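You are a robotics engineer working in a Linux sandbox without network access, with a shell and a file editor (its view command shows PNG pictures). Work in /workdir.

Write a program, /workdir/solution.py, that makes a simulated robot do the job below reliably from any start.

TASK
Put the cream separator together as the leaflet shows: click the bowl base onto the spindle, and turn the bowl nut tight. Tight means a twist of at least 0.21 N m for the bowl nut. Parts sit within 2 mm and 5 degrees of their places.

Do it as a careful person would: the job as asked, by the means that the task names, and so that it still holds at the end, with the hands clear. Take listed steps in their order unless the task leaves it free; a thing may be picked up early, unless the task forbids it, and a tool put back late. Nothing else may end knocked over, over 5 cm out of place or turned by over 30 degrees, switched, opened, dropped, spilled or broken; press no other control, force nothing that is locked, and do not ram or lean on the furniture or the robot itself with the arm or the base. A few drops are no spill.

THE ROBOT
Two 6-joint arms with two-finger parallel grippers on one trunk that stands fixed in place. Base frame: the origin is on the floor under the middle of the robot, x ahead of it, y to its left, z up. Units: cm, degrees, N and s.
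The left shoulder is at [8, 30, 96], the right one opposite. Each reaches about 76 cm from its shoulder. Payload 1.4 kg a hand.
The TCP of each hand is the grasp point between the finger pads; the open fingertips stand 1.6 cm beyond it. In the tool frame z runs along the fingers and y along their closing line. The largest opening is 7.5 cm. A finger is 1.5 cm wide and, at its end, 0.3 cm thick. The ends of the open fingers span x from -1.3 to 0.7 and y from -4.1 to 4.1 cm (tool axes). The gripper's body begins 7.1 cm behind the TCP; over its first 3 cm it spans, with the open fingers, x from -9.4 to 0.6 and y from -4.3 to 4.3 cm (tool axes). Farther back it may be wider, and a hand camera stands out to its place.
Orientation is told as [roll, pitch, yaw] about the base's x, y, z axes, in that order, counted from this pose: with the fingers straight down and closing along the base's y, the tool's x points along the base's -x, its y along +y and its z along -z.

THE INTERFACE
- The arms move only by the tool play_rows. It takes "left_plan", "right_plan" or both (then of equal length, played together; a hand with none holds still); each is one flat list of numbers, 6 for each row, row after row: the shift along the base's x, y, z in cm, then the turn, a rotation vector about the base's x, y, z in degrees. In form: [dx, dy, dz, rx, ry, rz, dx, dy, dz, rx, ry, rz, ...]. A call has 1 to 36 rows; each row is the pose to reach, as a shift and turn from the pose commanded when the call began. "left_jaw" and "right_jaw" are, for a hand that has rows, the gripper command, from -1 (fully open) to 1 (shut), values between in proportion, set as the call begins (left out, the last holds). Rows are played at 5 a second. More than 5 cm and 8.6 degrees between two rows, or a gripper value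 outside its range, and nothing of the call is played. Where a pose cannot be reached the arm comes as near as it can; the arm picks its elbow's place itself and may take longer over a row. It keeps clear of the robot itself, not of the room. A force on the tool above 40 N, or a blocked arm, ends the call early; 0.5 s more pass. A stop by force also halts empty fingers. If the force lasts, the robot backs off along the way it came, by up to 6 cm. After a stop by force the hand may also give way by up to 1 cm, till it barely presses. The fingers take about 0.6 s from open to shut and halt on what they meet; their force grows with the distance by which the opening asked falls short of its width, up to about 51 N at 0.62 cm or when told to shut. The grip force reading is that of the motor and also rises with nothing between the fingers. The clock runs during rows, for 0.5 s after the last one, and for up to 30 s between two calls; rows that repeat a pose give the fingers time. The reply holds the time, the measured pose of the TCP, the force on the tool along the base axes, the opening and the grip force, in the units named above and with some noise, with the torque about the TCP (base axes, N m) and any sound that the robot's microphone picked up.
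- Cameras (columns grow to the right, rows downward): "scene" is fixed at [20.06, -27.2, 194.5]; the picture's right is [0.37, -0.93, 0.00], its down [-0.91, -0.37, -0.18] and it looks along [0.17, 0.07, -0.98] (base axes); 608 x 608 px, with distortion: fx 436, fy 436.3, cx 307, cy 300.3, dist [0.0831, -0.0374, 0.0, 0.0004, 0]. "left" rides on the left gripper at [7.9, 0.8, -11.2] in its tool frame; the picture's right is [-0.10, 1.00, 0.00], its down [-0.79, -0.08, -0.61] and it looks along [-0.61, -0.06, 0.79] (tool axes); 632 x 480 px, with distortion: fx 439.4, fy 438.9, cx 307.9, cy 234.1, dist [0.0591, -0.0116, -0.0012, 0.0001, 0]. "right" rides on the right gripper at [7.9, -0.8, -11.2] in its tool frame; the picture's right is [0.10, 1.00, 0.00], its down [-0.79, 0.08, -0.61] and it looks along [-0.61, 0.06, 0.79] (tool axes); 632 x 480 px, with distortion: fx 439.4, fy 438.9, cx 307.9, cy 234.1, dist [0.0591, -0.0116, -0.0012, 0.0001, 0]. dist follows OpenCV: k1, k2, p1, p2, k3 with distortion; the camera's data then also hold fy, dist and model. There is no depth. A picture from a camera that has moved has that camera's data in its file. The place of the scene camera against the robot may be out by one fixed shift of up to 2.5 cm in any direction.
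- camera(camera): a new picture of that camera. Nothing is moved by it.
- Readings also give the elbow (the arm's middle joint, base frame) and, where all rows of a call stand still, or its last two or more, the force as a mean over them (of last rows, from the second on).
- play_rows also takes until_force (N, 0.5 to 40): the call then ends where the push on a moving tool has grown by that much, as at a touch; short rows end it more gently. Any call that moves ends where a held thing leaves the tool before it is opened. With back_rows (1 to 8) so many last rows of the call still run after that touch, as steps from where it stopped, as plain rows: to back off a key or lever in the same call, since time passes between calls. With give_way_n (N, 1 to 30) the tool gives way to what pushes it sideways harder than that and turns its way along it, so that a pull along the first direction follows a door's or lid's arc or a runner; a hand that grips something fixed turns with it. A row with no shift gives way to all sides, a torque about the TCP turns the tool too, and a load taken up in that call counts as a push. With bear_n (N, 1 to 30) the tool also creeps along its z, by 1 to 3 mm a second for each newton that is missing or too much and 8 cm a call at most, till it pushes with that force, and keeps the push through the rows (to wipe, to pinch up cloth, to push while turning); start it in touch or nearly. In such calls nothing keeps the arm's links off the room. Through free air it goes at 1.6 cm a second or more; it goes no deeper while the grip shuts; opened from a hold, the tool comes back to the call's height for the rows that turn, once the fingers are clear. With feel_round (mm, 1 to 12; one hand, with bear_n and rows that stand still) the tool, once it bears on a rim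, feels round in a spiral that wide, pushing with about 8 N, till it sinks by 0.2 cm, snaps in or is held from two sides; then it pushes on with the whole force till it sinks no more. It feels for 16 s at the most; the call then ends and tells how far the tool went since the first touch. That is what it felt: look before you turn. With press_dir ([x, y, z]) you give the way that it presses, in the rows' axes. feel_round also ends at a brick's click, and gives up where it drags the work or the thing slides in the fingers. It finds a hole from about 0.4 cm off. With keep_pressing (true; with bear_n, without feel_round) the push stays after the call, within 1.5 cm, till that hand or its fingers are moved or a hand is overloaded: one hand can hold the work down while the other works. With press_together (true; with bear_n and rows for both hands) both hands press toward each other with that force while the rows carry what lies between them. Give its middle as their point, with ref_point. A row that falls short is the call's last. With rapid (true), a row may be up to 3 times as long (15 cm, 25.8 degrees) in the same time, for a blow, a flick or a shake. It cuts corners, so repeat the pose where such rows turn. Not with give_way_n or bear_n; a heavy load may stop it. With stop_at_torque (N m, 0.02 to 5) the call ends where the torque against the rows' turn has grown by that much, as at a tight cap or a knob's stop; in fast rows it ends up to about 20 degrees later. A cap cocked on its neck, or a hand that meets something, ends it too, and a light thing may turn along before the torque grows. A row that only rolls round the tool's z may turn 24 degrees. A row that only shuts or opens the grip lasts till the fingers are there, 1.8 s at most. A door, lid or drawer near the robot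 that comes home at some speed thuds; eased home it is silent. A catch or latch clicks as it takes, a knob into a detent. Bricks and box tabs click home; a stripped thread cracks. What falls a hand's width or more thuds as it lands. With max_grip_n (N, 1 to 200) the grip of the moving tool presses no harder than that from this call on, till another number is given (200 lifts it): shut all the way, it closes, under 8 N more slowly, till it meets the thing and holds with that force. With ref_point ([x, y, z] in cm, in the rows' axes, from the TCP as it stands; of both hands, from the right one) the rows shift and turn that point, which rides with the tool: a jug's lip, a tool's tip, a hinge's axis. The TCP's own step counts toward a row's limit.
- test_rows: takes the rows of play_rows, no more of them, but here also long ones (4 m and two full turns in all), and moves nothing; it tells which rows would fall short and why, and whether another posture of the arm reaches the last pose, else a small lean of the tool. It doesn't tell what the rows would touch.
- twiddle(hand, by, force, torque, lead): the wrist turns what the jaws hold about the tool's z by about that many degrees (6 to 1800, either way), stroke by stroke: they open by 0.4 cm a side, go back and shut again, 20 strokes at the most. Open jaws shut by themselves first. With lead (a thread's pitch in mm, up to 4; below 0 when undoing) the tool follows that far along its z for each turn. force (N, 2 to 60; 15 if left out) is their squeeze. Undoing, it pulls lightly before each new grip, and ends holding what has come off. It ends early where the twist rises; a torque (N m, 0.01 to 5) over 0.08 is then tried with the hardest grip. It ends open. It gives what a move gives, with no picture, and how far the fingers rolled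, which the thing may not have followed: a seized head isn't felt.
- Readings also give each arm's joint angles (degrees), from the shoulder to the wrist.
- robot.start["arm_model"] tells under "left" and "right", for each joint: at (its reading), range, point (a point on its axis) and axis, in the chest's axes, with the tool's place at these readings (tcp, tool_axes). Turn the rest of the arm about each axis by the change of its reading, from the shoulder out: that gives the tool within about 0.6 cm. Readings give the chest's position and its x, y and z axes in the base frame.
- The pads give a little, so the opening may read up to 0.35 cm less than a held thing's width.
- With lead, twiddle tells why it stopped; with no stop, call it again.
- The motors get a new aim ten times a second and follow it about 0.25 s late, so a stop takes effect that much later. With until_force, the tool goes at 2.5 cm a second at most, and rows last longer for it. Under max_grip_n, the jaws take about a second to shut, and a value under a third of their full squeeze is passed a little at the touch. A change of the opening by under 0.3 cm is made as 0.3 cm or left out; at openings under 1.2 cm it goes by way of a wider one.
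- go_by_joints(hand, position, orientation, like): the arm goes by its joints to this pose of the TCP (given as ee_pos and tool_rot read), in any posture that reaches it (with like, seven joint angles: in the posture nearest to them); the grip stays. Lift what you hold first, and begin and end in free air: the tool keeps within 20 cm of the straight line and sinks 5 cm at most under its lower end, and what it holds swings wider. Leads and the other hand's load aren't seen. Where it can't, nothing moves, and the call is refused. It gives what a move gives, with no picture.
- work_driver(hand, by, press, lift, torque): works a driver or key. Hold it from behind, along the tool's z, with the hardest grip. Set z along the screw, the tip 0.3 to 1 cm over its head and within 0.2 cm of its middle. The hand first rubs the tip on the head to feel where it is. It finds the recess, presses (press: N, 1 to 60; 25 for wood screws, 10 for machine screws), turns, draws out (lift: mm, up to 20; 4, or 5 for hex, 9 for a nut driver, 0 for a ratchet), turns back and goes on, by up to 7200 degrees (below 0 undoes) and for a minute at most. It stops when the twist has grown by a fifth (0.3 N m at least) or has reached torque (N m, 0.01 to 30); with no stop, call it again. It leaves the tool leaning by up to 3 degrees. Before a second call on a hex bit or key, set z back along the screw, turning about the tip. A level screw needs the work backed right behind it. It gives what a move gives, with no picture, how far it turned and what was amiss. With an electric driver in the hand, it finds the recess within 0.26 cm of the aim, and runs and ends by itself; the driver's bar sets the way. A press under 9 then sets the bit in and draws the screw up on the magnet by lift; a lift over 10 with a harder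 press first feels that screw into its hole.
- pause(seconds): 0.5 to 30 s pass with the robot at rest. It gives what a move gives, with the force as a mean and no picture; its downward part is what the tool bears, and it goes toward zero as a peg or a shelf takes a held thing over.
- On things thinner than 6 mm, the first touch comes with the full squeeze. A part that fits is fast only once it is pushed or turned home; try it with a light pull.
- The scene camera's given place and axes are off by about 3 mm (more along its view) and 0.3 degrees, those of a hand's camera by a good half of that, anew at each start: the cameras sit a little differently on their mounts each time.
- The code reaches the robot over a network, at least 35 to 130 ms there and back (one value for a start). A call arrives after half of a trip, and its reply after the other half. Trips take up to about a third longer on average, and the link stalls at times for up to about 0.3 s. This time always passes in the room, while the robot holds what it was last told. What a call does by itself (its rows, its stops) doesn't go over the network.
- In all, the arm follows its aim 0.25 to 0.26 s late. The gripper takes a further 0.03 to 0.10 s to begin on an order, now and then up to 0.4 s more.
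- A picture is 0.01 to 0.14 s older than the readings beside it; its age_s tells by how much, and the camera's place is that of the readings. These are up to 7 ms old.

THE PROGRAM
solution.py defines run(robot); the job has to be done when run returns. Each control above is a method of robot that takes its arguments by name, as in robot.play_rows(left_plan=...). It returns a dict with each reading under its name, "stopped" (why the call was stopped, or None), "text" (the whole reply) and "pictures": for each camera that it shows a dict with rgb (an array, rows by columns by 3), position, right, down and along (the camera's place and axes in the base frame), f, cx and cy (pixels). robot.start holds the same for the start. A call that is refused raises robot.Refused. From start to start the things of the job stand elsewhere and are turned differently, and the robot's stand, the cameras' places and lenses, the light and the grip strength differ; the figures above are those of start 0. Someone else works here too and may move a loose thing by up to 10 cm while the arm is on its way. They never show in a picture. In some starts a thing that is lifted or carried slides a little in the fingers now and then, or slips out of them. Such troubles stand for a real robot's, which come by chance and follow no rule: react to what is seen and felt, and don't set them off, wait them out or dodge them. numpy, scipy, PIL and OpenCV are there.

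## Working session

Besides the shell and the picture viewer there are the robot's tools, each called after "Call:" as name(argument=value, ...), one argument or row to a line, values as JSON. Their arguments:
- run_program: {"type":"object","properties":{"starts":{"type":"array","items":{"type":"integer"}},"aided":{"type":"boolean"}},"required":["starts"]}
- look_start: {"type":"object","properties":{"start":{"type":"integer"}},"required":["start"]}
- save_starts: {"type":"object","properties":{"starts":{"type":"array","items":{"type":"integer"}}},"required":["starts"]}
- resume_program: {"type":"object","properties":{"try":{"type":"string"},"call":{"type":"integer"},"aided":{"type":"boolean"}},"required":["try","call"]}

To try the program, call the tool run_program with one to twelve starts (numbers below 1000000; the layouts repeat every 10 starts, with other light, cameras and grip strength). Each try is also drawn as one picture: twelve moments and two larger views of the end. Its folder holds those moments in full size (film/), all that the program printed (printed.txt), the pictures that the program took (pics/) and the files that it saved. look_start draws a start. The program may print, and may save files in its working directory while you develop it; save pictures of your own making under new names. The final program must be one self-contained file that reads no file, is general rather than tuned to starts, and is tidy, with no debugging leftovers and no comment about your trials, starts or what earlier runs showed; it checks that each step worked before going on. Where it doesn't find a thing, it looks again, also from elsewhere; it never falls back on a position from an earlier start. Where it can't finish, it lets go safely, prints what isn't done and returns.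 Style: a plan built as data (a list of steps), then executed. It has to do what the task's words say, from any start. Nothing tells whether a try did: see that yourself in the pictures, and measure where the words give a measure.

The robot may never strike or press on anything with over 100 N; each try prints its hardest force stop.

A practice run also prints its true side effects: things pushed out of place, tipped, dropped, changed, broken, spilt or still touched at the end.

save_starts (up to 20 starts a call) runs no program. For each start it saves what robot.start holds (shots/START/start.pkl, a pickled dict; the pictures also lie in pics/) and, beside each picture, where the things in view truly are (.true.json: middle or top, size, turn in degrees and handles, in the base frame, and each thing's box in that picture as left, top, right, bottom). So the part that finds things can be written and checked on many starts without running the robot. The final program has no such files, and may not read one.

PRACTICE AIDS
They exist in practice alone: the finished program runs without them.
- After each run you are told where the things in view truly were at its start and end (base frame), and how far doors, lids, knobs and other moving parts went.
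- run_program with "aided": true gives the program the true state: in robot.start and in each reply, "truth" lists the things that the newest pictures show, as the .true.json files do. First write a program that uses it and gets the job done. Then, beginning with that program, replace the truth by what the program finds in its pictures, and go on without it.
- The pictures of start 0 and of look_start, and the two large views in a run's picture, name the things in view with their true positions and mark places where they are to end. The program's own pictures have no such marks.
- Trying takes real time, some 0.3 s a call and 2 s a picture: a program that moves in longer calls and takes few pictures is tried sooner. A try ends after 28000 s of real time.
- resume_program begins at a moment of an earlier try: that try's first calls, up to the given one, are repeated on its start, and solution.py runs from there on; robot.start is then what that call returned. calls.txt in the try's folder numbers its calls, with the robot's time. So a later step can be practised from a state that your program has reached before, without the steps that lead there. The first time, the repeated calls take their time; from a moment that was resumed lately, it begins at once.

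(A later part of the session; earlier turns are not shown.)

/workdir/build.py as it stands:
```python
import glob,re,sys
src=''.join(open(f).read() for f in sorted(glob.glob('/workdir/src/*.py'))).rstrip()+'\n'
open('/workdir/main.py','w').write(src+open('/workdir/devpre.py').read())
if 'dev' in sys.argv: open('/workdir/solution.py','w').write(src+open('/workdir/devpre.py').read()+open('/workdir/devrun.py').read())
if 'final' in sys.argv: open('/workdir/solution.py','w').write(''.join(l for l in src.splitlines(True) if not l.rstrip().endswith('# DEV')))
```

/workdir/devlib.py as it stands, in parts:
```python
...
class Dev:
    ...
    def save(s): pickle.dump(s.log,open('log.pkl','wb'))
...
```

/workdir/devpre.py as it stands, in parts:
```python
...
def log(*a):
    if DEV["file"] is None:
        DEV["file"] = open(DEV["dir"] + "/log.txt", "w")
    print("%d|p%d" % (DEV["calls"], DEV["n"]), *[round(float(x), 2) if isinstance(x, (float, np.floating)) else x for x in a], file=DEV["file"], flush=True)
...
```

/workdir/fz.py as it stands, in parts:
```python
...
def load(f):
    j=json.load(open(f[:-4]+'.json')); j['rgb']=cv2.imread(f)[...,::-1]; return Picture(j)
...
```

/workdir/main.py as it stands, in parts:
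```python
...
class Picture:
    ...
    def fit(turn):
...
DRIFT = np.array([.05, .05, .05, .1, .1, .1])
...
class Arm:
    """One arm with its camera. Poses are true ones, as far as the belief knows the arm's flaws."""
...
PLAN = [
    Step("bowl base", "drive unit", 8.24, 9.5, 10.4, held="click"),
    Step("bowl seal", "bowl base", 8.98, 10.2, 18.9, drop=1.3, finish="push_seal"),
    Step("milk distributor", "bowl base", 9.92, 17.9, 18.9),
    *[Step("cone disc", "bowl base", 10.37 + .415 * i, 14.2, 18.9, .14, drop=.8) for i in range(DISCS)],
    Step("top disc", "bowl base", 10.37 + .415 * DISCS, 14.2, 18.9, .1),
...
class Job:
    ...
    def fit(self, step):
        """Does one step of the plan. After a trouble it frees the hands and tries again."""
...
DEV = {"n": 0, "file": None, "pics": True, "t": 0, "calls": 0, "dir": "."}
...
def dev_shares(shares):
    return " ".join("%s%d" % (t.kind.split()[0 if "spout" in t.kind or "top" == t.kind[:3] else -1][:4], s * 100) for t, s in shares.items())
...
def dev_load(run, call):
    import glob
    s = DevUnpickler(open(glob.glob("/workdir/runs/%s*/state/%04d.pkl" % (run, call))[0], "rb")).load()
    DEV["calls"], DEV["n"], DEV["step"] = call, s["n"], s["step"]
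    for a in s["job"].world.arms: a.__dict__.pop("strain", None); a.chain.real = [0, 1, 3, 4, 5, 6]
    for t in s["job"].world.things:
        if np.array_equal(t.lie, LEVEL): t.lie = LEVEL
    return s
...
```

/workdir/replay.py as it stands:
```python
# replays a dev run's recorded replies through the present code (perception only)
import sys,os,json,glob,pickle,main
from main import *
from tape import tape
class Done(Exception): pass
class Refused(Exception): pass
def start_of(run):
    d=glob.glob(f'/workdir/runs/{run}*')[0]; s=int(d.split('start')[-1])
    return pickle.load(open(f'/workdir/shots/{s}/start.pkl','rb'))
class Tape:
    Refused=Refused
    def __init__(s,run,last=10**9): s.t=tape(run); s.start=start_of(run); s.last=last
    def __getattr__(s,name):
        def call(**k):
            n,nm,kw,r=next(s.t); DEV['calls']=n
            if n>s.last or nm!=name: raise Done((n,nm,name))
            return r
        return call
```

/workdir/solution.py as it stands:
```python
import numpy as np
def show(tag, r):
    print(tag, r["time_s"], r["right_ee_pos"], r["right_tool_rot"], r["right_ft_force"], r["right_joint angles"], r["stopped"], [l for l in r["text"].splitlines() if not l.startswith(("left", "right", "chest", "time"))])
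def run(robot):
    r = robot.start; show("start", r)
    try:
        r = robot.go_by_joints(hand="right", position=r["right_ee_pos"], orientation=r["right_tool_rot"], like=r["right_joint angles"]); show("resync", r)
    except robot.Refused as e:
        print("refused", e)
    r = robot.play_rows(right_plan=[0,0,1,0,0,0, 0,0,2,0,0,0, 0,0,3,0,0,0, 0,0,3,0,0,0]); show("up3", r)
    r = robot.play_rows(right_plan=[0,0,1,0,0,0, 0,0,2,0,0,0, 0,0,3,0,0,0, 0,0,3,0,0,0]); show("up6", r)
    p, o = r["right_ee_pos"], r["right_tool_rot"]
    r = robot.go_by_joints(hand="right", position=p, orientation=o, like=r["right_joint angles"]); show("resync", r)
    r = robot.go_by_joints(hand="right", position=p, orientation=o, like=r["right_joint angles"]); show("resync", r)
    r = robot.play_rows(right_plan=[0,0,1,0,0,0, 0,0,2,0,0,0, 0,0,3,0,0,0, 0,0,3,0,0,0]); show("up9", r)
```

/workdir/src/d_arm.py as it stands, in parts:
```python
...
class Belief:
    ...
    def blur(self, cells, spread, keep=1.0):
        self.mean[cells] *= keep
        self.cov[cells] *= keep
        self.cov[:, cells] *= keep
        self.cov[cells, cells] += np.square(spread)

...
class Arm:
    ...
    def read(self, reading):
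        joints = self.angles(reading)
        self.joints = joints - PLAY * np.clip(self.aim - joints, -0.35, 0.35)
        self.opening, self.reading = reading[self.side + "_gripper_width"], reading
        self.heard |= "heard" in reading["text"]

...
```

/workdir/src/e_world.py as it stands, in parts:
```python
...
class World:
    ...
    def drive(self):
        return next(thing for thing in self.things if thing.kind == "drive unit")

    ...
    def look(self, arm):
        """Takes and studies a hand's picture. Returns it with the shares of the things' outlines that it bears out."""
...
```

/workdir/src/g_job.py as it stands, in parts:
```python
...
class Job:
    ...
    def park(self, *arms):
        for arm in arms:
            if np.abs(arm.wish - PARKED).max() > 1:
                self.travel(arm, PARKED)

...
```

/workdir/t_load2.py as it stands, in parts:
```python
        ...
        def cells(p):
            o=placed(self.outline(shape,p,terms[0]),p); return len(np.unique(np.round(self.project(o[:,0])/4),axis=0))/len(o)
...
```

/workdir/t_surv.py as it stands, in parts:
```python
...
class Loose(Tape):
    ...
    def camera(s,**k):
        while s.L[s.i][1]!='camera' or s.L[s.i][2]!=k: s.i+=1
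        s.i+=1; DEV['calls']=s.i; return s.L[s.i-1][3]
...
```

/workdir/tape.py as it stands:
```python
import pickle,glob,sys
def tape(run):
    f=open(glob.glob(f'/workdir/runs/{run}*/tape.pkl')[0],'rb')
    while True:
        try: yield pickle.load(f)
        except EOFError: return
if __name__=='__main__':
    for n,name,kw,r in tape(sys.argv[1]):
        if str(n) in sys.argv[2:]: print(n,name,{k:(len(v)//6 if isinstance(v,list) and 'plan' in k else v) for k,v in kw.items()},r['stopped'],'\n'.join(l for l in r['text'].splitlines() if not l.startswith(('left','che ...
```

```bash
cd /workdir && grep -rl "truly" runs/035* | head; ls runs/035_start107 runs/035_start107/film; tail -3 runs/035_start107/calls.txt | cut -c1-200; grep -E "state" runs/035_start107/log.txt | tail -4; grep -E "state" runs/035_start105/log.txt | tail -3; cat devpre.py; sed -n '/^@dataclass/,/^class Site/p' src/f_plan.py
```

```text
runs/035_start103/solution.py
runs/035_start104/solution.py
runs/035_start105/solution.py
runs/035_start107/solution.py
runs/035_start109/solution.py
runs/035_start112/solution.py
runs/035_start113/solution.py
runs/035_start114/solution.py
runs/035_start107:
calls.txt
dev
film
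film.png
log.txt
pics
poses.pkl
printed.txt
solution.py
state
tape.pkl

runs/035_start107/film:
00_0s.png
01_65s.png
02_116s.png
03_198s.png
04_315s.png
05_499s.png
06_693s.png
07_907s.png
08_1123s.png
09_1387s.png
10_1716s.png
11_2016s.png
812 2008.5 s play_rows
813 2008.6 s camera
814 2015.5 s play_rows
679|p165    state 679
716|p173    state 716
770|p186    state 770
814|p192    state 814
972|p204    state 972
1018|p214    state 1018
1056|p220    state 1056

# ---------------------------------------------------------------- DEV
import pickle, time, os, traceback
np.set_printoptions(precision=2, suppress=True, linewidth=220)
DEV = {"n": 0, "file": None, "pics": True, "t": 0, "calls": 0, "dir": "."}
def log(*a):
    if DEV["file"] is None:
        DEV["file"] = open(DEV["dir"] + "/log.txt", "w")
    print("%d|p%d" % (DEV["calls"], DEV["n"]), *[round(float(x), 2) if isinstance(x, (float, np.floating)) else x for x in a], file=DEV["file"], flush=True)
def dev_shares(shares):
    return " ".join("%s%d" % (t.kind.split()[0 if "spout" in t.kind or "top" == t.kind[:3] else -1][:4], s * 100) for t, s in shares.items())
def dev_picture(world, picture, extra=()):
    DEV["n"] += 1
    with open(DEV["dir"] + "/poses.pkl", "ab") as f:
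        pickle.dump((DEV["calls"], DEV["n"], picture.pose, picture.free[::2, ::2].tobytes() if 0 else None, [(t.kind, t.pose, t.fitted) for t in world.standing()],
                     [(a.side, a.pose(), a.opening, a.load and a.load.kind, a.hold) for a in world.arms]), f)
    if not DEV["pics"]:
        return
    im = cv2.resize(np.ascontiguousarray(picture.rgb[..., ::-1]), None, fx=2, fy=2, interpolation=cv2.INTER_CUBIC)
    def dots(points, colour):
        for x, y in picture.project(points) * 2 + .5:
            cv2.circle(im, (int(x * 8), int(y * 8)), 6, colour, -1, cv2.LINE_AA, 3)
    for thing, outline in world.outlines(picture, world.standing()).items():
        dots(placed(outline, thing.pose)[:, 0], (0, 255, 0))
    held = [(a.load.shape, a.pose() @ a.hold) for a in world.arms if a.load]
    for shape, pose in held + list(extra):
        dots(placed(picture.outline(shape, pose, []), pose)[:, 0], (255, 0, 255))
    os.makedirs(DEV["dir"] + "/dev", exist_ok=True)
    cv2.imwrite(DEV["dir"] + "/dev/%03d.jpg" % DEV["n"], im, [cv2.IMWRITE_JPEG_QUALITY, 80])
class DevPickler(pickle.Pickler):
    def persistent_id(self, o):
        if o is DEV.get("robot"): return "robot"
        if isinstance(o, type) and globals().get(o.__name__) is o: return "class:" + o.__name__
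        if isinstance(o, Shape): return "shape:" + [k for k, v in SHAPES.items() if v is o][0]
class DevUnpickler(pickle.Unpickler):
    def persistent_load(self, p):
        return DEV.get("robot") if p == "robot" else globals()[p[6:]] if p[:6] == "class:" else SHAPES[p[6:]]
def dev_state(job, **more):
    os.makedirs(DEV["dir"] + "/state", exist_ok=True)
    with open(DEV["dir"] + "/state/%04d.pkl" % DEV["calls"], "wb") as f:
        DevPickler(f, 2).dump(dict(job=job, n=DEV["n"], step=DEV.get("step"), **more))
    log("   state", DEV["calls"])
def dev_load(run, call):
    import glob
    s = DevUnpickler(open(glob.glob("/workdir/runs/%s*/state/%04d.pkl" % (run, call))[0], "rb")).load()
    DEV["calls"], DEV["n"], DEV["step"] = call, s["n"], s["step"]
    for a in s["job"].world.arms: a.__dict__.pop("strain", None); a.chain.real = [0, 1, 3, 4, 5, 6]
    for t in s["job"].world.things:
        if np.array_equal(t.lie, LEVEL): t.lie = LEVEL
    return s
def dev_truth(world, part, pose):
    T = DEV.get("truth") or {}
    out = []
    below = [(t.kind, t.pose) for t in world.standing() if t.fitted and t is not part and t.kind in ("bowl guard", "skim spout", "cream spout", "float chamber", "milk float", "milk tank")]
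    for kind, p in [(part.kind, pose)] + below[-6:]:
        e = carry(p, UP * SHAPES[kind].height / 2) - np.append(world.drive.place[:2], 0)
        name = kind.split()[0 if "spout" in kind else -1]
        if kind in T and kind != "cone disc":
            t = T[kind]; c = np.array(t["centre"], float); yaw = float(t["yaw"])
            c[:2] -= {"skim spout": 2.715, "cream spout": 2.065}.get(kind, 0) * np.array([math.cos(math.radians(yaw)), math.sin(math.radians(yaw))])
            out.append("%s est %s true %s t%s%s" % (name, np.round(e, 2), np.round(c, 2), t["tilt"], " yaw %.1f/%.1f" % (bearing(p[:, 0]) - world.drive.yaw, yaw) if "spout" in kind else ""))
        else:
            out.append("%s est %s" % (name, np.round(e, 2)))
    if T: log("   TRUTH", " | ".join(out))
@dataclass
class Grip:
    """How a part is held."""
    width: float            # of what lies between the pads
    low: float              # the fingers' lowest corner above the part's foot
    depth: float            # where along the fingers the part touches them
    aside: float = 0        # from the part's axis to the wall that is pinched
    gap: float = 0.9        # beside each finger on the way in
    slack: float = 0.45     # beside each finger when it lets go
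    force: float = 200
    pitch: float = 40       # the tool's lean that suits best
    swing: float = 0        # and its yaw, from the line out of the shoulder
    sag: float = 0          # how far the part's weight bends it toward the fingers, unknown to the joints
    wobble: float = 1.5     # how far it may lean sideways between the pads
    rise: float = 0         # how far the tool rises to be clear of a part that lies askew
    waist: float = 0        # the height on such a part's axis at which it is held
    offset: tuple = (0, 0)  # from its foot to there, ahead and to the left of the tool

    def opening(self, room):
        return min(self.width + 2 * room, FULL_OPENING)

    def headroom(self, part):
        """How far the tool rises from the part to be clear of it."""
        return self.rise or max(part.shape.height - self.low + 1.5, 3.0)

    def tool(self, place, yaw, pitch, side=0):
        """The tool's pose on a part whose foot is at the place."""
        axes = pitched(place, yaw, pitch)[:3, :3]
        shift = axes @ [-0.1, side * self.aside, -self.depth]
        shift[2] = self.low - min(axes[2] @ [x, 0, 1.6] for x in (FINGER_BACK, FINGER_SECTIONS[0, 1]))
        return frame(axes, place + shift + spin(UP * yaw)[:, :2] @ self.offset)


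GRIPS = {
    "bowl base": Grip(1.6, 4.5, 0, pitch=30),
    "bowl seal": Grip(.39, -.15, 1.2, aside=2.945, gap=.65, slack=.3, force=15, pitch=55),
    "milk distributor": Grip(2.36, 2.6, .3),
    "cone disc": Grip(4.96, -.75, .6, force=15, wobble=7),
    "top disc": Grip(3.08, 1.45, .8),
    "bowl hood": Grip(6.26, 2.2, .3),
    "bowl nut": Grip(3.18, .32, 1, slack=.7),
    "bowl guard": Grip(.36, 3.9, .7, aside=4.86, gap=.7, slack=.55),
    "skim spout": Grip(.28, 1.05, .9, aside=5.33, gap=.6, slack=.55),
    "cream spout": Grip(.28, 1.05, .9, aside=5.33, gap=.6, slack=.55),
    "float chamber": Grip(6.3, 2.3, .5),
    "milk float": Grip(1.4, 1.1, 1, gap=.7, slack=.3, force=25, pitch=35),
    "milk tank": Grip(.42, 4.0, .2, aside=6.69, gap=.8, slack=.6, pitch=30, sag=.11),
    "tank stopper": Grip(2.22, 6.0, .7, pitch=45),
}
# Where a part that lies askew can be held: the width there and the height on its axis.
WAISTS = {
    "bowl base": [(1.6, 4.5), (1.6, 7)],
    "bowl seal": [(.39, .2)],
    "milk distributor": [(2.36, 3.6)],
    "cone disc": [(4.96, .2)],
    "top disc": [(3.08, 2.3), (4.96, .2)],
    "bowl hood": [(6.26, 2.8), (3.98, 6.3)],
    "bowl nut": [(3.18, .62)],
    "bowl guard": [(.36, 4.8)],
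    "skim spout": [(.28, 2)],
    "cream spout": [(.28, 2)],
    "float chamber": [(6.3, 3.4)],
    "milk float": [(1.4, 1.6), (5.18, .35)],
    "milk tank": [(.42, 5.2)],
    "tank stopper": [(2.22, 7.1)],
}
RELEASES = np.arange(-45, 71, 5)                    # the tool's pitches at which such a part may be set down
SEAL_PUSH = Grip(5.6, .5, .9, gap=0)                # a fingertip on either side of the seal
STOPPER_PUSH = Grip(.6, 8.1, 1.1, gap=0, pitch=50)  # both fingertips on its knob
SPOUT_HOOK = Grip(1.5, 1.45, 5.4, gap=0, pitch=55)  # both fingertips behind a spout's near wall


@dataclass
class Site:
@dataclass
class Leg:
    """One arm's move of a part to a site."""
    grip: Grip
    arm: Arm
    pitch: float
    side: int
    heading: float              # the tool's yaw less the part's
    site: Site = None
    yaw: float = 0              # the part's at the site
    cost: float = 0
    lie: np.ndarray = None      # how the part is tipped there, if at all

    def tool(self, height, out=0, left=0):
        """The tool's pose that has the part at a height above the site, and so far outward and to the left of it."""
        shift = spin(UP * self.arm.azimuth(self.site.place)) @ [out, left - self.side * self.grip.sag, height]
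        pose = upright(self.site.place + shift, self.yaw)
        return (pose if self.lie is None else pose @ self.lie) @ np.linalg.inv(self.arm.hold)


def stand_site(stand, kind):
    height = STANDS[kind][1]
    top = stand.shape.height - height
    return Site(stand, height, top + 1.9, top, within=0.07 if kind == "tank stopper" else 0.09)


def table_site(anchor, place):
    return Site(anchor, 0, 2.5, offset=(place - anchor.place)[:2])


def room_for(world, part, poses):
    """Which of these poses on the table keep a part, and its way up from there, clear of the others."""
    points = np.concatenate([carry(raised(poses, height), part.shape.hull()) for height in (0.6, 3, 5.5)], -2)
    return clearance(spheres_at(points, 0.0), world.bodies(part)) > 0.55


def effort(arm, tools, rise, opening, bodies):
    """How awkward each tool pose is among some bodies, with a rise above it; infinite where it cannot be taken."""
    ways_up = np.stack([raised(tools, height) for height in (0, rise / 2, rise + 2.5)], 1)
    joints, reached = arm.reaches(ways_up)
    costs, joints = np.full(len(tools), math.inf), joints[reached.all(1)]
    if len(joints):
        fingers = clearance(finger_spheres(ways_up[reached.all(1)], opening), bodies).min(1)
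        body = clearance(arm.body_spheres(joints), bodies).min(1)
        cramp = np.maximum(joints[..., 2] - 135, 46 - joints[..., 2]).max(1, initial=0)
        cost = (cramp / 10) ** 2 + 4 * np.maximum(0.5 - fingers, 0) + np.maximum(2.5 - body, 0)
        costs[reached.all(1)] = np.where((fingers > 0.03) & (body > 0.3), cost, math.inf)
    return costs


def holds(world, part, grip, pose, rise, room, leeway=15):
    """The ways to hold a part at a pose, with a rise above it free: {way: (cost, heading)}.

    A way is an arm, a pitch within the leeway, a side and, for a part that is not round, the heading.
    """
    place, yaw = pose[:3, 3], bearing(pose[:, 0])
    pitches, found = [pitch for pitch in range(20, 75, 5) if abs(pitch - grip.pitch) <= leeway], {}
    for arm in [arm for arm in world.arms if arm.distance(place) < 80]:
        swing = 65 if part.shape.blocks else 45
        headings = [h for h in range(-180, 180, 10) if abs(wrap(yaw + h - arm.azimuth(place) - grip.swing)) < swing]
        ways = list(itertools.product(pitches, (1, -1) if grip.aside else (0,), headings))
        tools = np.array([grip.tool(place, yaw + heading, pitch, side) for pitch, side, heading in ways])
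        costs = effort(arm, tools, rise, grip.opening(room), world.bodies(part) + [(part.shape, pose)])
        for (pitch, side, heading), tool, cost in zip(ways, tools, costs):
            swung = wrap(yaw + heading - arm.azimuth(tool[:3, 3]) - grip.swing)
            cost += ((pitch - grip.pitch) / 15) ** 2 + (swung / 30) ** 2 + part.failures.count((arm, pitch))
            way = (arm, pitch, side, heading if part.shape.blocks else None)
            if cost < found.get(way, (math.inf,))[0]:
                found[way] = (cost, heading)
    return found


def best_hold(world, part, grip, pose):
    """The arm, the tool's yaw and the pitch that suit best to work on a part where it is."""
    ways = holds(world, part, grip, pose, 2.5, grip.gap)
    if not ways:
        raise Trouble(f"no hand gets at the {part.kind}")
    (arm, pitch, _, _), (_, heading) = min(ways.items(), key=lambda way: way[1][0])
    return arm, bearing(pose[:, 0]) + heading, pitch


def best_leg(grip, starts, ends, site, yaw):
    """The cheapest leg between the holds at two places, or None."""
    legs = [Leg(grip, *way[:3], starts[way][1], site, yaw + ends[way][1] - starts[way][1], starts[way][0] + ends[way][0])
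            for way in starts if way in ends]
    return min(legs, key=lambda leg: leg.cost, default=None)


def empty_stands(world, part):
    """The sites on empty stands of a part's kind that both arms reach best."""
    taken = [other.stand for other in world.standing()]
    stands = world.standing(STANDS[part.kind][0]) if part.kind in STANDS else []
    empty = [stand for stand in stands if stand.seen and stand not in taken]
    empty.sort(key=lambda stand: max(arm.distance(stand.place) for arm in world.arms))
    return [stand_site(stand, part.kind) for stand in empty[:3]]


def empty_spots(world, part, arms=None, reach=56):
    """The roomiest sites on the table within the reach of some arms, or of both."""
    others = [(other.shape, other.pose) for other in world.standing() if other is not part]
    spots = np.array([(world.front + x, y, TABLE + 30) for x in range(2, 25, 2) for y in range(-60, 40, 2)])
    angles = np.linspace(0, 2 * math.pi, 16, False)
    disc = np.vstack([turned((part.shape.radius * share, -29.4), angles) for share in (0.5, 1)])
    gaps = np.min([shape.clearance(within(pose, spots[:, None] + disc)).min(1) for shape, pose in others]
                  + [length((spots - shape.middle(pose))[:, :2]) - shape.radius for shape, pose in others], 0)
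    far = np.max([arm.distance(spots) for arm in arms or world.arms], 0)
    merit = np.where(gaps > 1.2, np.minimum(gaps, 5) - 0.5 * np.maximum(far - reach, 0), -math.inf)
    sites = []
    while len(sites) < 3 and merit.max() > -math.inf:
        spot = spots[merit.argmax()]
        sites.append(table_site(world.drive, spot))
        merit[length(spots - spot) < 7] = -math.inf
    return sites


def plan_leg(world, part, seat, leeway):
    """The next leg of a part's way to its seat: straight there, or to a resting site for another grip."""
    grip = GRIPS[part.kind]
    if grip.low < 0 and part.place[2] < TABLE + 1:
        grip = replace(grip, low=.06, depth=.9)
    rise = grip.headroom(part)
    starts = holds(world, part, grip, part.pose, max(rise, world.lift_for(part, part.pose)), grip.gap, leeway)
    ends = holds(world, part, grip, upright(seat.place + seat.drop * UP, seat.yaw),
                 max(seat.hover - seat.drop, rise - 2.5), grip.slack, leeway)
    direct = best_leg(grip, starts, ends, seat, seat.yaw)
    choices = [(direct.cost, direct)] if direct else []
    for site in (empty_stands(world, part) or empty_spots(world, part)) if starts else ():
        if choices and min(cost for cost, _ in choices) < 4.5:
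            break
        for yaw in range(-180, 180, 30) if part.shape.blocks else (0,):
            pose = upright(site.place, yaw)
            if site.height or room_for(world, part, pose):
                middles = holds(world, part, grip, pose, max(site.hover, rise), grip.gap, leeway)
                first, second = best_leg(grip, starts, middles, site, yaw), best_leg(grip, middles, ends, seat, 0)
                if first and second:
                    choices.append((first.cost + second.cost + 3, first))
    log("  plan", part.kind, part.place, len(starts), len(ends), "direct", direct and round(direct.cost, 1), [round(c, 1) for c, _ in choices])  # DEV
    return min(choices, key=lambda choice: choice[0])[1] if choices else None


def releases(arm, shape, holds):
    """For each hold of a part and each pitch: how badly it would be set down, and how far it would have to drop."""
    tools = pitched(0 * UP, 0, RELEASES)
    poses = tools @ holds[..., None, :, :]
    floor = np.minimum(clearance(finger_spheres(raised(tools, TABLE), 0), []) - 0.1,
                       clearance(arm.hand_spheres(raised(tools, TABLE)), []) - 0.5)
    drops, leans = np.maximum(carry(poses, shape.hull())[..., 2].min(-1) - floor, 0), tilt_of(poses)
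    costs = (leans / 22) ** 2 + 2 * drops + np.abs(RELEASES - 20) / 60
    return np.where((drops > 0) & (leans > shape.tipping() / 2), math.inf, costs), drops


def rolling(arm, pitch):
    """The poses of the part in the hand and of the tool while it is set down at a pitch and rolled up to stand.

    It turns between the pads on the way, and ends at the origin. It is dragged while it is on its edge, for friction
    to turn it. A slender part ends in its usual hold.
    """
    shape, poses = arm.load.shape, [pitched(0 * UP, 0, pitch) @ arm.hold]
    lean, rest = bearing(poses[0][[2, 0], 2]), shape.tipping() / 3
    turn = np.clip(lean, -rest, rest) - lean
    count = round(abs(turn) / 5)
    for _ in range(count):
        points = carry(poses[-1], shape.hull())
        drag = 0.25 * np.sign(turn) * (tilt_of(poses[-1]) > 65)
        poses.append(swayed(poses[-1], points[points[:, 2].argmin()], [drag, 0, 0, 0, turn / count, 0]))
    pitches = np.linspace(pitch, np.clip(np.clip(pitch, -15, 35), pitch - 2 * count, pitch + 2 * count), len(poses))
    if shape.slender:
        pitches = np.append([pitch] * len(poses), np.linspace(pitch, GRIPS[arm.load.kind].pitch, 14))
    poses = np.array(poses + poses[-1:] * (len(pitches) - len(poses)))
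    poses[:, :2, 3] -= poses[-1, :2, 3]
    poses = raised(poses, -carry(poses, shape.hull())[..., 2].min(-1))
    axes = pitched(0 * UP, 0, pitches)[:, :3, :3]
    tools = frame(axes, carry(poses, within(arm.hold, arm.pads[None]))[:, 0] - axes @ arm.pads)
    free = 1 + np.cumprod(clearance(finger_spheres(raised(tools[1:], TABLE), 0), []) > 0.1).sum()
    return poses[:free], tools[:free]


def askew_grips(part):
    """The grips with a level closing line on a part that lies askew: (grip, side, heading, cost)."""
    usual, axis, top = GRIPS[part.kind], part.pose[:3, 2], carry(part.pose, part.shape.hull())[:, 2].max()
    for (width, height), yaw in itertools.product(WAISTS[part.kind], bearing(axis) + np.arange(0, 360, 15)):
        ahead, left, _ = spin(UP * yaw).T
        skew, outward = abs(left @ axis), left - axis * (left @ axis)
        for side in () if skew > (0.6 if usual.aside else 0.27) else (1, -1) if usual.aside else (0,):
            waist = axis * height + side * usual.aside * (outward / length(outward) - left)
            for under in (1.0, 0.55, 0.15):
                grip = replace(usual, width=width, low=waist[2] - under, depth=.9, slack=usual.gap, wobble=7, sag=0,
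                               rise=top - part.place[2] - waist[2] + 3, waist=height, offset=(waist @ ahead, waist @ left))
                yield grip, side, yaw - part.yaw, 15 * skew + 10 * (1 - under) ** 2


def plan_pick_up(world, part):
    """The hold on a part that lies askew from which it is best stood up, or None."""
    ways = [(*way, pitch) for way in askew_grips(part) for pitch in range(-30, 70, 10)]
    tools = np.array([grip.tool(part.place, part.yaw + heading, pitch, side) for grip, side, heading, _, pitch in ways])
    legs, bodies = [], world.bodies()
    for width in {way[0].width for way in ways}:
        chosen = np.array([i for i, way in enumerate(ways) if way[0].width == width])
        grip, rise = ways[chosen[0]][0], max(ways[i][0].rise for i in chosen)
        for height in np.arange(0, rise, 0.8):
            chosen = chosen[clearance(finger_spheres(raised(tools[chosen], height), grip.opening(grip.gap)), bodies) > 0]
        for arm in world.arms if len(chosen) else ():
            costs = effort(arm, tools[chosen], max(rise, world.lift_for(part, part.pose)), grip.opening(grip.gap), bodies)
            costs += releases(arm, part.shape, np.linalg.inv(tools[chosen]) @ part.pose)[0].min(1)
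            for (held, side, heading, own, pitch), cost in zip((ways[i] for i in chosen), costs):
                cost += own + 2 * part.failures.count((arm, pitch))
                legs.append(Leg(held, arm, pitch, side, heading, cost=cost))
    log("  pick up", part.kind, len(ways), sum(leg.cost < math.inf for leg in legs), min([leg.cost for leg in legs], default=None))  # DEV
    return min((leg for leg in legs if leg.cost < math.inf), key=lambda leg: leg.cost, default=None)


def plan_set_down(world, leg):
    """The rest of a leg that sets the part in the hand down on the table, or a slender one into its stand."""
    arm, part = leg.arm, leg.arm.load
    costs, drops = releases(arm, part.shape, arm.hold)
    spots, choices = empty_spots(world, part, [arm], 46), []
    for cost, drop, pitch in sorted(zip(costs, drops, RELEASES)):
        if cost >= min((choice.cost for choice in choices), default=math.inf):
            break
        poses, tools = rolling(arm, pitch)
        sites = [replace(spot, drop=drop, hover=drop + 2) for spot in spots]
        if part.shape.slender and tilt_of(poses[0]) < 4 and pitch > 25:
            sites, poses, tools = empty_stands(world, part), LEVEL[None], np.linalg.inv(arm.hold)[None]
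        for site in sites:
            swings = np.arange(-120, 121, 15)
            places = upright(site.place + site.drop * UP, arm.azimuth(site.place) + swings)
            totals = cost + np.abs(swings) / 120
            for end in {0, len(poses) - 1}:
                totals += effort(arm, places @ tools[end], site.hover - site.drop, leg.grip.opening(leg.grip.slack),
                                 world.bodies(part)) / 2
                totals[~room_for(world, part, places @ poses[end]) & (not site.stand)] = math.inf
            if totals.min() < math.inf:
                choices.append(replace(leg, site=site, yaw=bearing(places[totals.argmin(), :, 0]), cost=totals.min(),
                                       pitch=pitch, lie=poses[0]))
    if not choices:
        raise Trouble(f"there is no room to set the {part.kind} down")
    return min(choices, key=lambda choice: choice.cost)


def viewpoint(world, part, place, aside=0):
    """The arm and the joints for the best view, from so many degrees aside, of a place where a part may be; or None."""
    ways = np.array(list(itertools.product((0, -30, 30), (0, 15, 30, 45), (16, 20, 25, 30, 36))))
    bodies, views = world.bodies(), []
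    for arm in world.arms:
        axes = pitched(place, arm.azimuth(place) + aside + ways[:, 0], ways[:, 1])[:, :3, :3]
        ahead = arm.mount[:3, 3] + np.outer(ways[:, 2], [-0.37, 0, 0.93])
        tools = frame(axes, place - (axes @ ahead[..., None])[..., 0])
        joints, reached = arm.reaches(tools)
        free = reached & (clearance(arm.spheres(joints), bodies) > 3)
        for way, tool, angles in zip(ways[free], tools[free], joints[free]):
            hidden = not in_sight(place[None] + UP, (tool @ arm.mount)[:3, 3], world.bodies(part))[0]
            views.append((np.abs(way - [0, 0, 21]) @ [0.1, 0.3, 1] + 30 * hidden, arm, angles))
    return min(views, key=lambda view: view[0])[1:] if views else None


def route(world, arm, goal):
    """Joint stations from where the arm is to a goal that keep the arm and its load clear of everything."""
    def via(joints, height, reach=math.inf, swing=0):
        pose = arm.pose(joints + swing * np.eye(6)[0])
        pose[2, 3] = max(pose[2, 3], height)
        out = (pose[:3, 3] - arm.chain.pivots[0]) * [1, 1, 0]
        pose[:3, 3] -= out * max(0, 1 - reach / length(out))
        return arm.chain.solve(pose @ np.linalg.inv(arm.fingers), joints, arm.flaws)[0]

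    def candidates():
        yield [start, goal]
        for swing, height in itertools.product((0, 6, -6), range(84, 117, 4)):
            up, over = via(start, height, swing=swing), via(goal, height)
            yield [start, up, over, goal]
            for reach in () if swing else (44, 35):
                yield [start, up, via(start, height, reach), via(goal, height, reach), over, goal]

    def shortfalls(stations):
        """By how much a way lacks the room that is wished for, and the room that is needed."""
        path = np.vstack([start, arm.ramp(stations, 2.0)])
        gaps = clearance(arm.spheres(path), bodies)
        gone = np.append(0, np.cumsum(length(np.diff(arm.pose(path)[:, :3, 3], axis=0))))
        wished = np.minimum(gaps[0] + 0.2 * gone, gaps[-1] + 0.2 * (gone[-1] - gone))
        return (np.minimum(wished, 2.5) - gaps).max(), (np.minimum(wished - 0.5, 0.4) - gaps).max()

    start, bodies, tried = arm.wish, world.bodies(arm.load) + [TRUNK], []
    for stations in candidates():
        lack, harm = shortfalls(stations)
        if harm <= 0:
            tried.append((lack, stations))
        if lack < 0.15:
            break
    if not tried:
        raise Trouble("there is no free way for the arm")
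    log("  route", len(tried), min(lack for lack, _ in tried))  # DEV
    return min(tried, key=lambda attempt: attempt[0])[1]
```

```bash
cd /workdir && python3 - <<'E'
s=open('devpre.py').read()
s=s.replace('''a.chain.real = [0, 1, 3, 4, 5, 6]
''','''a.chain.real = [0, 1, 3, 4, 5, 6]; a.__dict__ = {"adrift": False, "heard": False, "matches": 9, **a.__dict__}
''')
open('devpre.py','w').write(s)
E
cat > cfg.py <<'E'
STEPS=range(20)
RESUME=("035_start107",770)
def resume(robot,job,s):
    def tr(tag,cam="right"):
        r=robot.camera(camera=cam); T={t["name"]:t for t in r.get("truth",[])}; out=[]
        for k in ("drive unit","bowl guard","skim spout","cream spout","float chamber","milk float","milk tank","tank stopper"):
            if k in T:
                t=T[k]; c=np.array(t["centre"],float); yaw=float(t["yaw"])
                c[:2]-={"skim spout":2.715,"cream spout":2.065}.get(k,0)*np.array([math.cos(math.radians(yaw)),math.sin(math.radians(yaw))])
                out.append("%s %s y%.1f t%s"%(k.split()[0 if "spout" in k else -1],np.round(c,2),yaw,t.get("tilt")))
        log("TR",tag," | ".join(out))
    tr("start","scene")
    p=Arm.press
    def press(self,*a):
        tr("before"); p(self,*a); tr("after %s"%(a,))
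    Arm.press=press
    j=Arm.jaws
    def jaws(self,*a,**k):
        j(self,*a,**k); tr("jaws")
    Arm.jaws=jaws
    job.fit(PLAN[19]); job.park(*job.world.arms); tr("end","scene")
    return 20
E
python3 build.py dev
```

```text
(no output)
```

Call:
resume_program(
  try="035_start107",
  call=770,
  aided=true,
)

```text
start 107: the program ran to its end; ended at 2013 s after 58 calls; force stops 0; side effects: none; picture: runs/038_start107/film.png
truly, at the start (base frame, cm): bowl seal middle [44.6, -38.9, 76.2], turned -80.0 degrees; milk distributor middle [48.7, -18.2, 76.7], turned -85.0 degrees; cone disc middle [42.4, 31.0, 76.7], turned -89.0 degrees; cone disc middle [42.6, 22.8, 76.7], turned -89.0 degrees; cone disc middle [42.7, 14.6, 76.7], turned -89.0 degrees; cone disc middle [42.9, 6.4, 76.7], turned -89.0 degrees; cone disc middle [50.6, 31.1, 76.7], turned -89.0 degrees; cone disc middle [50.8, 22.9, 76.7], turned -89.0 degrees; cone disc middle [50.9, 14.7, 76.7], turned -89.0 degrees; top disc middle [51.1, 6.6, 77.6], turned -89.0 degrees; bowl hood middle [45.0, -49.4, 77.6], turned -84.0 degrees; bowl guard middle [56.1, -29.3, 76.7], turned -91.0 degrees; skim spout middle [67.2, 3.1, 75.2], turned 40.0 degrees; cream spout middle [73.5, -30.5, 75.2], turned -73.0 degrees; float chamber middle [57.5, -43.0, 76.2], turned -91.0 degrees; milk float middle [55.8, -53.4, 75.0], turned -88.0 degrees
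truly, at the end (base frame, cm): milk distributor middle [58.4, -13.0, 86.6], turned -74.0 degrees; cone disc middle [58.4, -13.0, 87.0], turned -132.0 degrees; cone disc middle [58.4, -13.0, 86.2], turned -119.0 degrees; cone disc middle [58.4, -13.1, 85.4], turned -114.0 degrees; cone disc middle [58.4, -13.0, 85.0], turned -112.0 degrees; cone disc middle [58.4, -13.0, 87.4], turned -132.0 degrees; cone disc middle [58.4, -13.0, 86.6], turned -124.0 degrees; cone disc middle [58.4, -13.0, 85.8], turned -123.0 degrees; top disc middle [58.4, -13.0, 88.7], turned -102.0 degrees; bowl guard middle [58.5, -13.0, 84.5], turned -81.0 degrees; skim spout middle [57.1, -10.7, 88.0], turned 120.0 degrees; cream spout middle [57.5, -14.8, 90.0], turned -119.0 degrees; float chamber middle [58.4, -13.0, 93.0], turned -61.0 degrees; milk tank middle [58.5, -13.0, 97.9], turned -103.0 degrees; tank stopper middle [58.4, -13.0, 99.4], turned -15.0 degrees; bowl base middle [58.5, -13.0, 87.1], turned -76.0 degrees
all done
real 166 cpu 10 calls 828 pics 192
```

```bash
cd /workdir && grep -E "TR |press|lowered|left|TROUBLE" runs/038_start107/log.txt | sed -E -e 's/ +/ /g' -e 's/\[ /[/g' | cut -c1-330
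```

```text
771|p186 TR start guard [58.5 -13. 84.5] y-81.0 t0 | skim [58.46 -13.05 88. ] y120.0 t0 | tank [58.5 -13. 97.9] y-103.0 t0 | stopper [66.5 -57.6 78.7] y-65.0 t0
773|p186 TR jaws guard [58.5 -13. 84.5] y-81.0 t0 | skim [58.46 -13.05 88. ] y120.0 t0 | tank [58.5 -13. 97.9] y-103.0 t0 | stopper [66.5 -57.6 78.7] y-65.0 t0
786|p188 TR jaws guard [58.5 -13. 84.5] y-81.0 t0 | skim [58.46 -13.05 88. ] y120.0 t0 | tank [58.5 -13. 97.9] y-103.0 t0 | stopper [66.5 -57.6 78.7] y-65.0 t1
788|p188 TR jaws guard [58.5 -13. 84.5] y-81.0 t0 | skim [58.46 -13.05 88. ] y120.0 t0 | tank [58.5 -13. 97.9] y-103.0 t0 | stopper [66.6 -57.6 78.7] y-65.0 t1
801|p191 lowered [0.07 0.11 1.42] 0.51 [2.5, 0.8, 0.6]
803|p191 TR before guard [58.5 -13. 84.5] y-81.0 t0 | skim [58.46 -13.05 88. ] y120.0 t0 | tank [58.6 -13. 97.9] y-103.0 t0 | stopper [58.5 -12.9 101. ] y-15.0 t1
805|p191 TR after (12, np.float64(0.3)) guard [58.5 -13. 84.5] y-81.0 t0 | skim [58.46 -13.05 88. ] y120.0 t0 | tank [58.3 -13. 97.9] y-103.0 t0 | stopper [58.3 -13.1 100. ] y-15.0 t0
805|p191 press 12 [-0.46 0.01 0.6 ] 0.99 [-1.6, -0.2, -3.2]
807|p191 TR before guard [58.5 -13. 84.5] y-81.0 t0 | skim [58.46 -13.05 88. ] y120.0 t0 | tank [58.3 -13. 97.9] y-103.0 t0 | stopper [58.3 -13.1 100. ] y-15.0 t0
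809|p191 TR after (12, np.float64(0.3)) guard [58.5 -13. 84.5] y-81.0 t0 | skim [58.46 -13.05 88. ] y120.0 t0 | tank [58.4 -13. 97.9] y-103.0 t0 | stopper [58.3 -13. 99.7] y-15.0 t1
809|p191 press 12 [-0.34 0.25 0.28] 0.3 [1.0, -0.2, 0.2]
811|p191 TR before guard [58.5 -13. 84.5] y-81.0 t0 | skim [58.46 -13.05 88. ] y120.0 t0 | tank [58.4 -13. 97.9] y-103.0 t0 | stopper [58.3 -13. 99.7] y-15.0 t1
813|p191 TR after (12, np.float64(0.27678723525383475)) guard [58.5 -13. 84.5] y-81.0 t0 | skim [58.46 -13.05 88. ] y120.0 t0 | tank [58.4 -13. 97.9] y-103.0 t0 | stopper [58.4 -13. 99.4] y-15.0 t1
813|p191 press 12 [-0.32 -0.02 0.05] 0.2 [1.5, 0.7, 0.5]
815|p191 TR before guard [58.5 -13. 84.5] y-81.0 t0 | skim [58.46 -13.05 88. ] y120.0 t0 | tank [58.4 -13. 97.9] y-103.0 t0 | stopper [58.4 -13. 99.4] y-15.0 t1
817|p191 TR after (19, np.float64(0.04815687415221248)) guard [58.5 -13. 84.5] y-81.0 t0 | skim [58.46 -13.05 88. ] y120.0 t0 | tank [58.5 -13. 97.9] y-103.0 t0 | stopper [58.4 -13. 99.4] y-15.0 t1
817|p191 press 19 [-0.31 0.1 0.02] 0.3 [-0.3, 1.0, -0.9]
819|p191 TR before guard [58.5 -13. 84.5] y-81.0 t0 | skim [58.46 -13.05 88. ] y120.0 t0 | tank [58.5 -13. 97.9] y-103.0 t0 | stopper [58.4 -13. 99.4] y-15.0 t1
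821|p191 TR after (25, np.float64(0.017469732345887223)) guard [58.5 -13. 84.5] y-81.0 t0 | skim [58.46 -13.05 88. ] y120.0 t0 | tank [58.5 -13. 97.9] y-103.0 t0 | stopper [58.4 -13. 99.4] y-15.0 t1
821|p191 press 25 [-0.26 -0.19 0.02] 0.39 [-0.3, 0.4, 0.7]
823|p191 TR jaws guard [58.5 -13. 84.5] y-81.0 t0 | skim [58.46 -13.05 88. ] y120.0 t0 | tank [58.5 -13. 97.9] y-103.0 t0 | stopper [58.4 -13. 99.4] y-15.0 t1
826|p192 left [-0.01 -0.01 -0.09] 0.89 [-0.02 0.01 -0.11 0.24 0.19 0. ] tint 0.92
828|p192 TR end guard [58.5 -13. 84.5] y-81.0 t0 | skim [58.46 -13.05 88. ] y120.0 t0 | cream [58.5 -12.99 90. ] y-119.0 t0 | chamber [58.4 -13. 93. ] y-61.0 t0 | tank [58.5 -13. 97.9] y-103.0 t0 | stopper [58.4 -13. 99.4] y-15.0 t1
```

```bash
cd /workdir && cat > t_tank.py <<'E'
from replay import *
main.dev_picture=lambda *a:None; main.dev_state=lambda *a,**k:None
os.makedirs('v/r',exist_ok=True); DEV.update(dir='v/r',file=None)
class R:
    def camera(s,**k): return s.r
DEV['robot']=rb=R()
for run in sys.argv[1:]:
    last=int(sorted(glob.glob(f'runs/{run}/state/*.pkl'))[-1][-8:-4])
    T=[x for x in tape(run) if x[0]>last-6]
    cam=[x for x in T if x[1]=='camera'][-1]; mv=[x for x in T if x[0]<cam[0] and x[1]=='play_rows'][-1]
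    job=dev_load(run,last)['job']; w=job.world; arm=[a for a in w.arms if a.side==cam[2]['camera']][0]
    arm.aim=arm.looked; arm.read(mv[3]); arm.joints=arm.looked; rb.r=cam[3]
    up=[t for t in w.things if t.kind in("bowl guard","skim spout","cream spout","float chamber","milk tank","tank stopper")]
    print(run,'before',[(t.kind.split()[-1],(t.place-w.drive.place)[:2]) for t in up if t.kind=='milk tank'])
    for t in up: w.belief.blur(t.cells[:2],{"milk tank":.25,"tank stopper":.25,"float chamber":.12}.get(t.kind,.05))
    w.belief.blur(arm.cells[42:48],DRIFT)
    p,sh=w.look(arm)
    print('   ',dev_shares(sh))
    print('   ',[(t.kind.split()[-1],(t.place-w.drive.place)[:2],np.sqrt(w.belief.cov[t.cells[:2],t.cells[:2]]+w.belief.cov[w.drive.cells[:2],w.drive.cells[:2]]-2*w.belief.cov[t.cells[:2],w.drive.cells[:2]])) for t in up if t.kind in('milk tank','tank stopper')])
E
python3 build.py; OMP_NUM_THREADS=1 python3 t_tank.py 035_start{103,105,107,109,112,113,114} 038_start107
```

```text
035_start103 before [('tank', array([ 0.02, -0.03]))]
    tank62 stop86 skim78 cham70
    [('tank', array([0.07, 0.  ]), array([0.09, 0.09])), ('stopper', array([ 0.01, -0.07]), array([0.15, 0.1 ]))]
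035_start105 before [('tank', array([ 0.01, -0.04]))]
    stop88 cham87 tank45
    [('stopper', array([0.06, 0.02]), array([0.14, 0.1 ])), ('tank', array([0.21, 0.06]), array([0.09, 0.09]))]
035_start107 before [('tank', array([ 0.02, -0.06]))]
    stop87 tank69 cham72
    [('stopper', array([ 0.02, -0.06]), array([0.14, 0.09])), ('tank', array([ 0.03, -0.05]), array([0.08, 0.09]))]
035_start109 before [('tank', array([-0.07,  0.02]))]
    stop86 tank63 cham81
    [('stopper', array([-0.03,  0.04]), array([0.14, 0.09])), ('tank', array([-0.04,  0.04]), array([0.08, 0.09]))]
035_start112 before [('tank', array([0.04, 0.08]))]
    tank67 stop83 cham95
    [('tank', array([0.09, 0.1 ]), array([0.08, 0.09])), ('stopper', array([0.04, 0.08]), array([0.14, 0.09]))]
035_start113 before [('tank', array([-0.  , -0.04]))]
    stop82 cham78 tank54
    [('stopper', array([ 0.04, -0.02]), array([0.14, 0.1 ])), ('tank', array([0.13, 0.01]), array([0.08, 0.09]))]
035_start114 before [('tank', array([0.03, 0.05]))]
    tank63 stop83 cham90
    [('tank', array([0.08, 0.08]), array([0.08, 0.09])), ('stopper', array([0.  , 0.04]), array([0.14, 0.09]))]Traceback (most recent call last):
  File "/workdir/t_tank.py", line 11, in <module>
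    job=dev_load(run,last)['job']; w=job.world; arm=[a for a in w.arms if a.side==cam[2]['camera']][0]
                                                    ~~~~~~~~~~~~~~~~~~~~~~~~~~~~~~~~~~~~~~~~~~~~~~~^^^
IndexError: list index out of range
```

View /workdir/runs/035_start107/film.png

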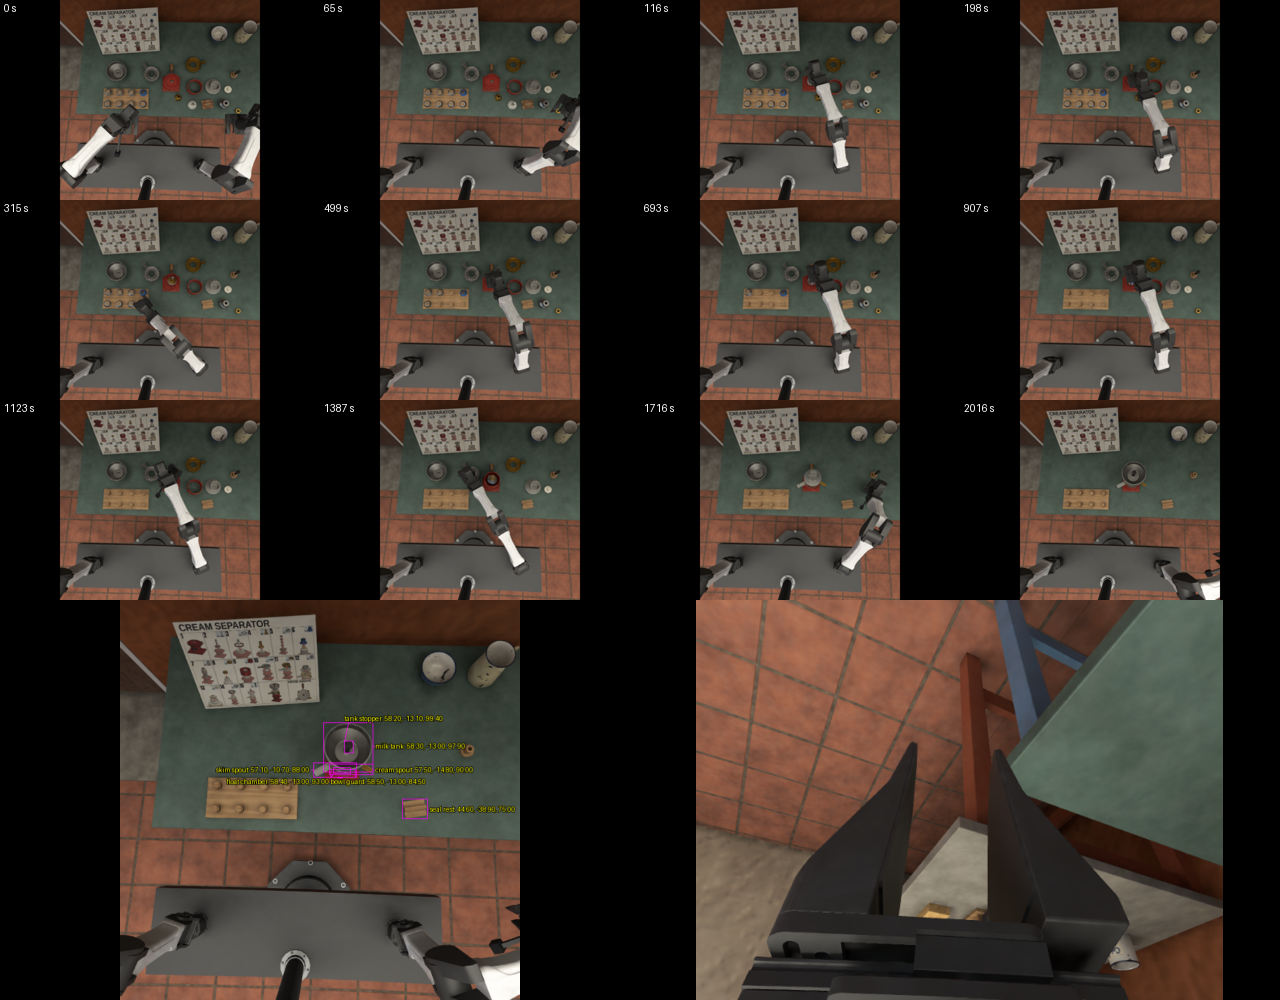

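```bash
cd /workdir && ls start0 start0/pics shots/107 shots/107/pics; python3 - <<'E'
import json
t=json.load(open('shots/107/pics/000_scene.true.json'))
print(type(t), list(t)[:5] if isinstance(t,dict) else len(t))
x=t if isinstance(t,list) else t.get('things',t)
print(json.dumps(x)[:1500])
from PIL import Image
im=Image.open('start0/pics/000_scene.png'); print(im.size)
im.crop((100,60,608,330)).resize((1524,810),Image.LANCZOS).save('v/t.png')
for s in (105,109):
    im=Image.open(f'runs/035_start{s}/film.png'); im.crop((200,690,560,820)).resize((1440,520),Image.LANCZOS).save(f'v/t{s}.png')
a=Image.new('RGB',(1440,1040)); a.paste(Image.open('v/t105.png'),(0,0)); a.paste(Image.open('v/t109.png'),(0,520)); a.save('v/t2.png')
E
```

```text
shots/107:
pics
start.pkl

shots/107/pics:
000_left.json
000_left.png
000_left.true.json
000_right.json
000_right.png
000_right.true.json
000_scene.json
000_scene.png
000_scene.true.json

start0:
pics

start0/pics:
000_left.json
000_left.png
000_right.json
000_right.png
000_scene.json
000_scene.png
<class 'dict'> ['time_s', 'things']
[{"name": "bowl seal", "centre": [44.6, -38.9, 76.2], "size": [6.3, 6.3, 0.4], "yaw": -80.0, "tilt": 0, "foot_top_z": [76.0, 76.4], "box": [436, 303, 465, 330]}, {"name": "milk distributor", "centre": [48.7, -18.2, 76.7], "size": [5.0, 5.0, 5.4], "yaw": -85.0, "tilt": 0, "foot_top_z": [74.0, 79.4], "box": [348, 286, 370, 307]}, {"name": "cone disc", "centre": [42.4, 31.0, 76.7], "size": [5.0, 5.0, 1.3], "yaw": -89.0, "tilt": 0, "foot_top_z": [76.1, 77.4], "box": [133, 304, 156, 327]}, {"name": "cone disc", "centre": [42.6, 22.8, 76.7], "size": [5.0, 5.0, 1.3], "yaw": -89.0, "tilt": 0, "foot_top_z": [76.1, 77.4], "box": [170, 305, 192, 327]}, {"name": "cone disc", "centre": [42.7, 14.6, 76.7], "size": [5.0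, 5.0, 1.3], "yaw": -89.0, "tilt": 0, "foot_top_z": [76.1, 77.4], "box": [205, 306, 228, 324]}, {"name": "cone disc", "centre": [42.9, 6.4, 76.7], "size": [5.0, 5.0, 1.3], "yaw": -89.0, "tilt": 0, "foot_top_z": [76.1, 77.4], "box": [241, 306, 263, 327]}, {"name": "cone disc", "centre": [50.6, 31.1, 76.7], "size": [5.0, 5.0, 1.3], "yaw": -89.0, "tilt": 0, "foot_top_z": [76.1, 77.4], "box": [136, 270, 158, 291]}, {"name": "cone disc", "centre": [50.8, 22.9, 76.7], "size": [5.0, 5.0, 1.3], "yaw": -89.0, "tilt": 0, "foot_top_z": [76.1, 77.4], "box": [171, 270, 193, 292]}, {"name": "cone disc", "centre": [50.9, 14.7, 76.7], "size": [5.0, 5.0, 1.3], "yaw": -89.0, "tilt": 0, "foot_top_z": [76.1, 77.4], "box": [207, 271, 229, 292]}, {"name": "top disc", "centre": [51.1, 6.6, 77.6], "
(608, 608)
```

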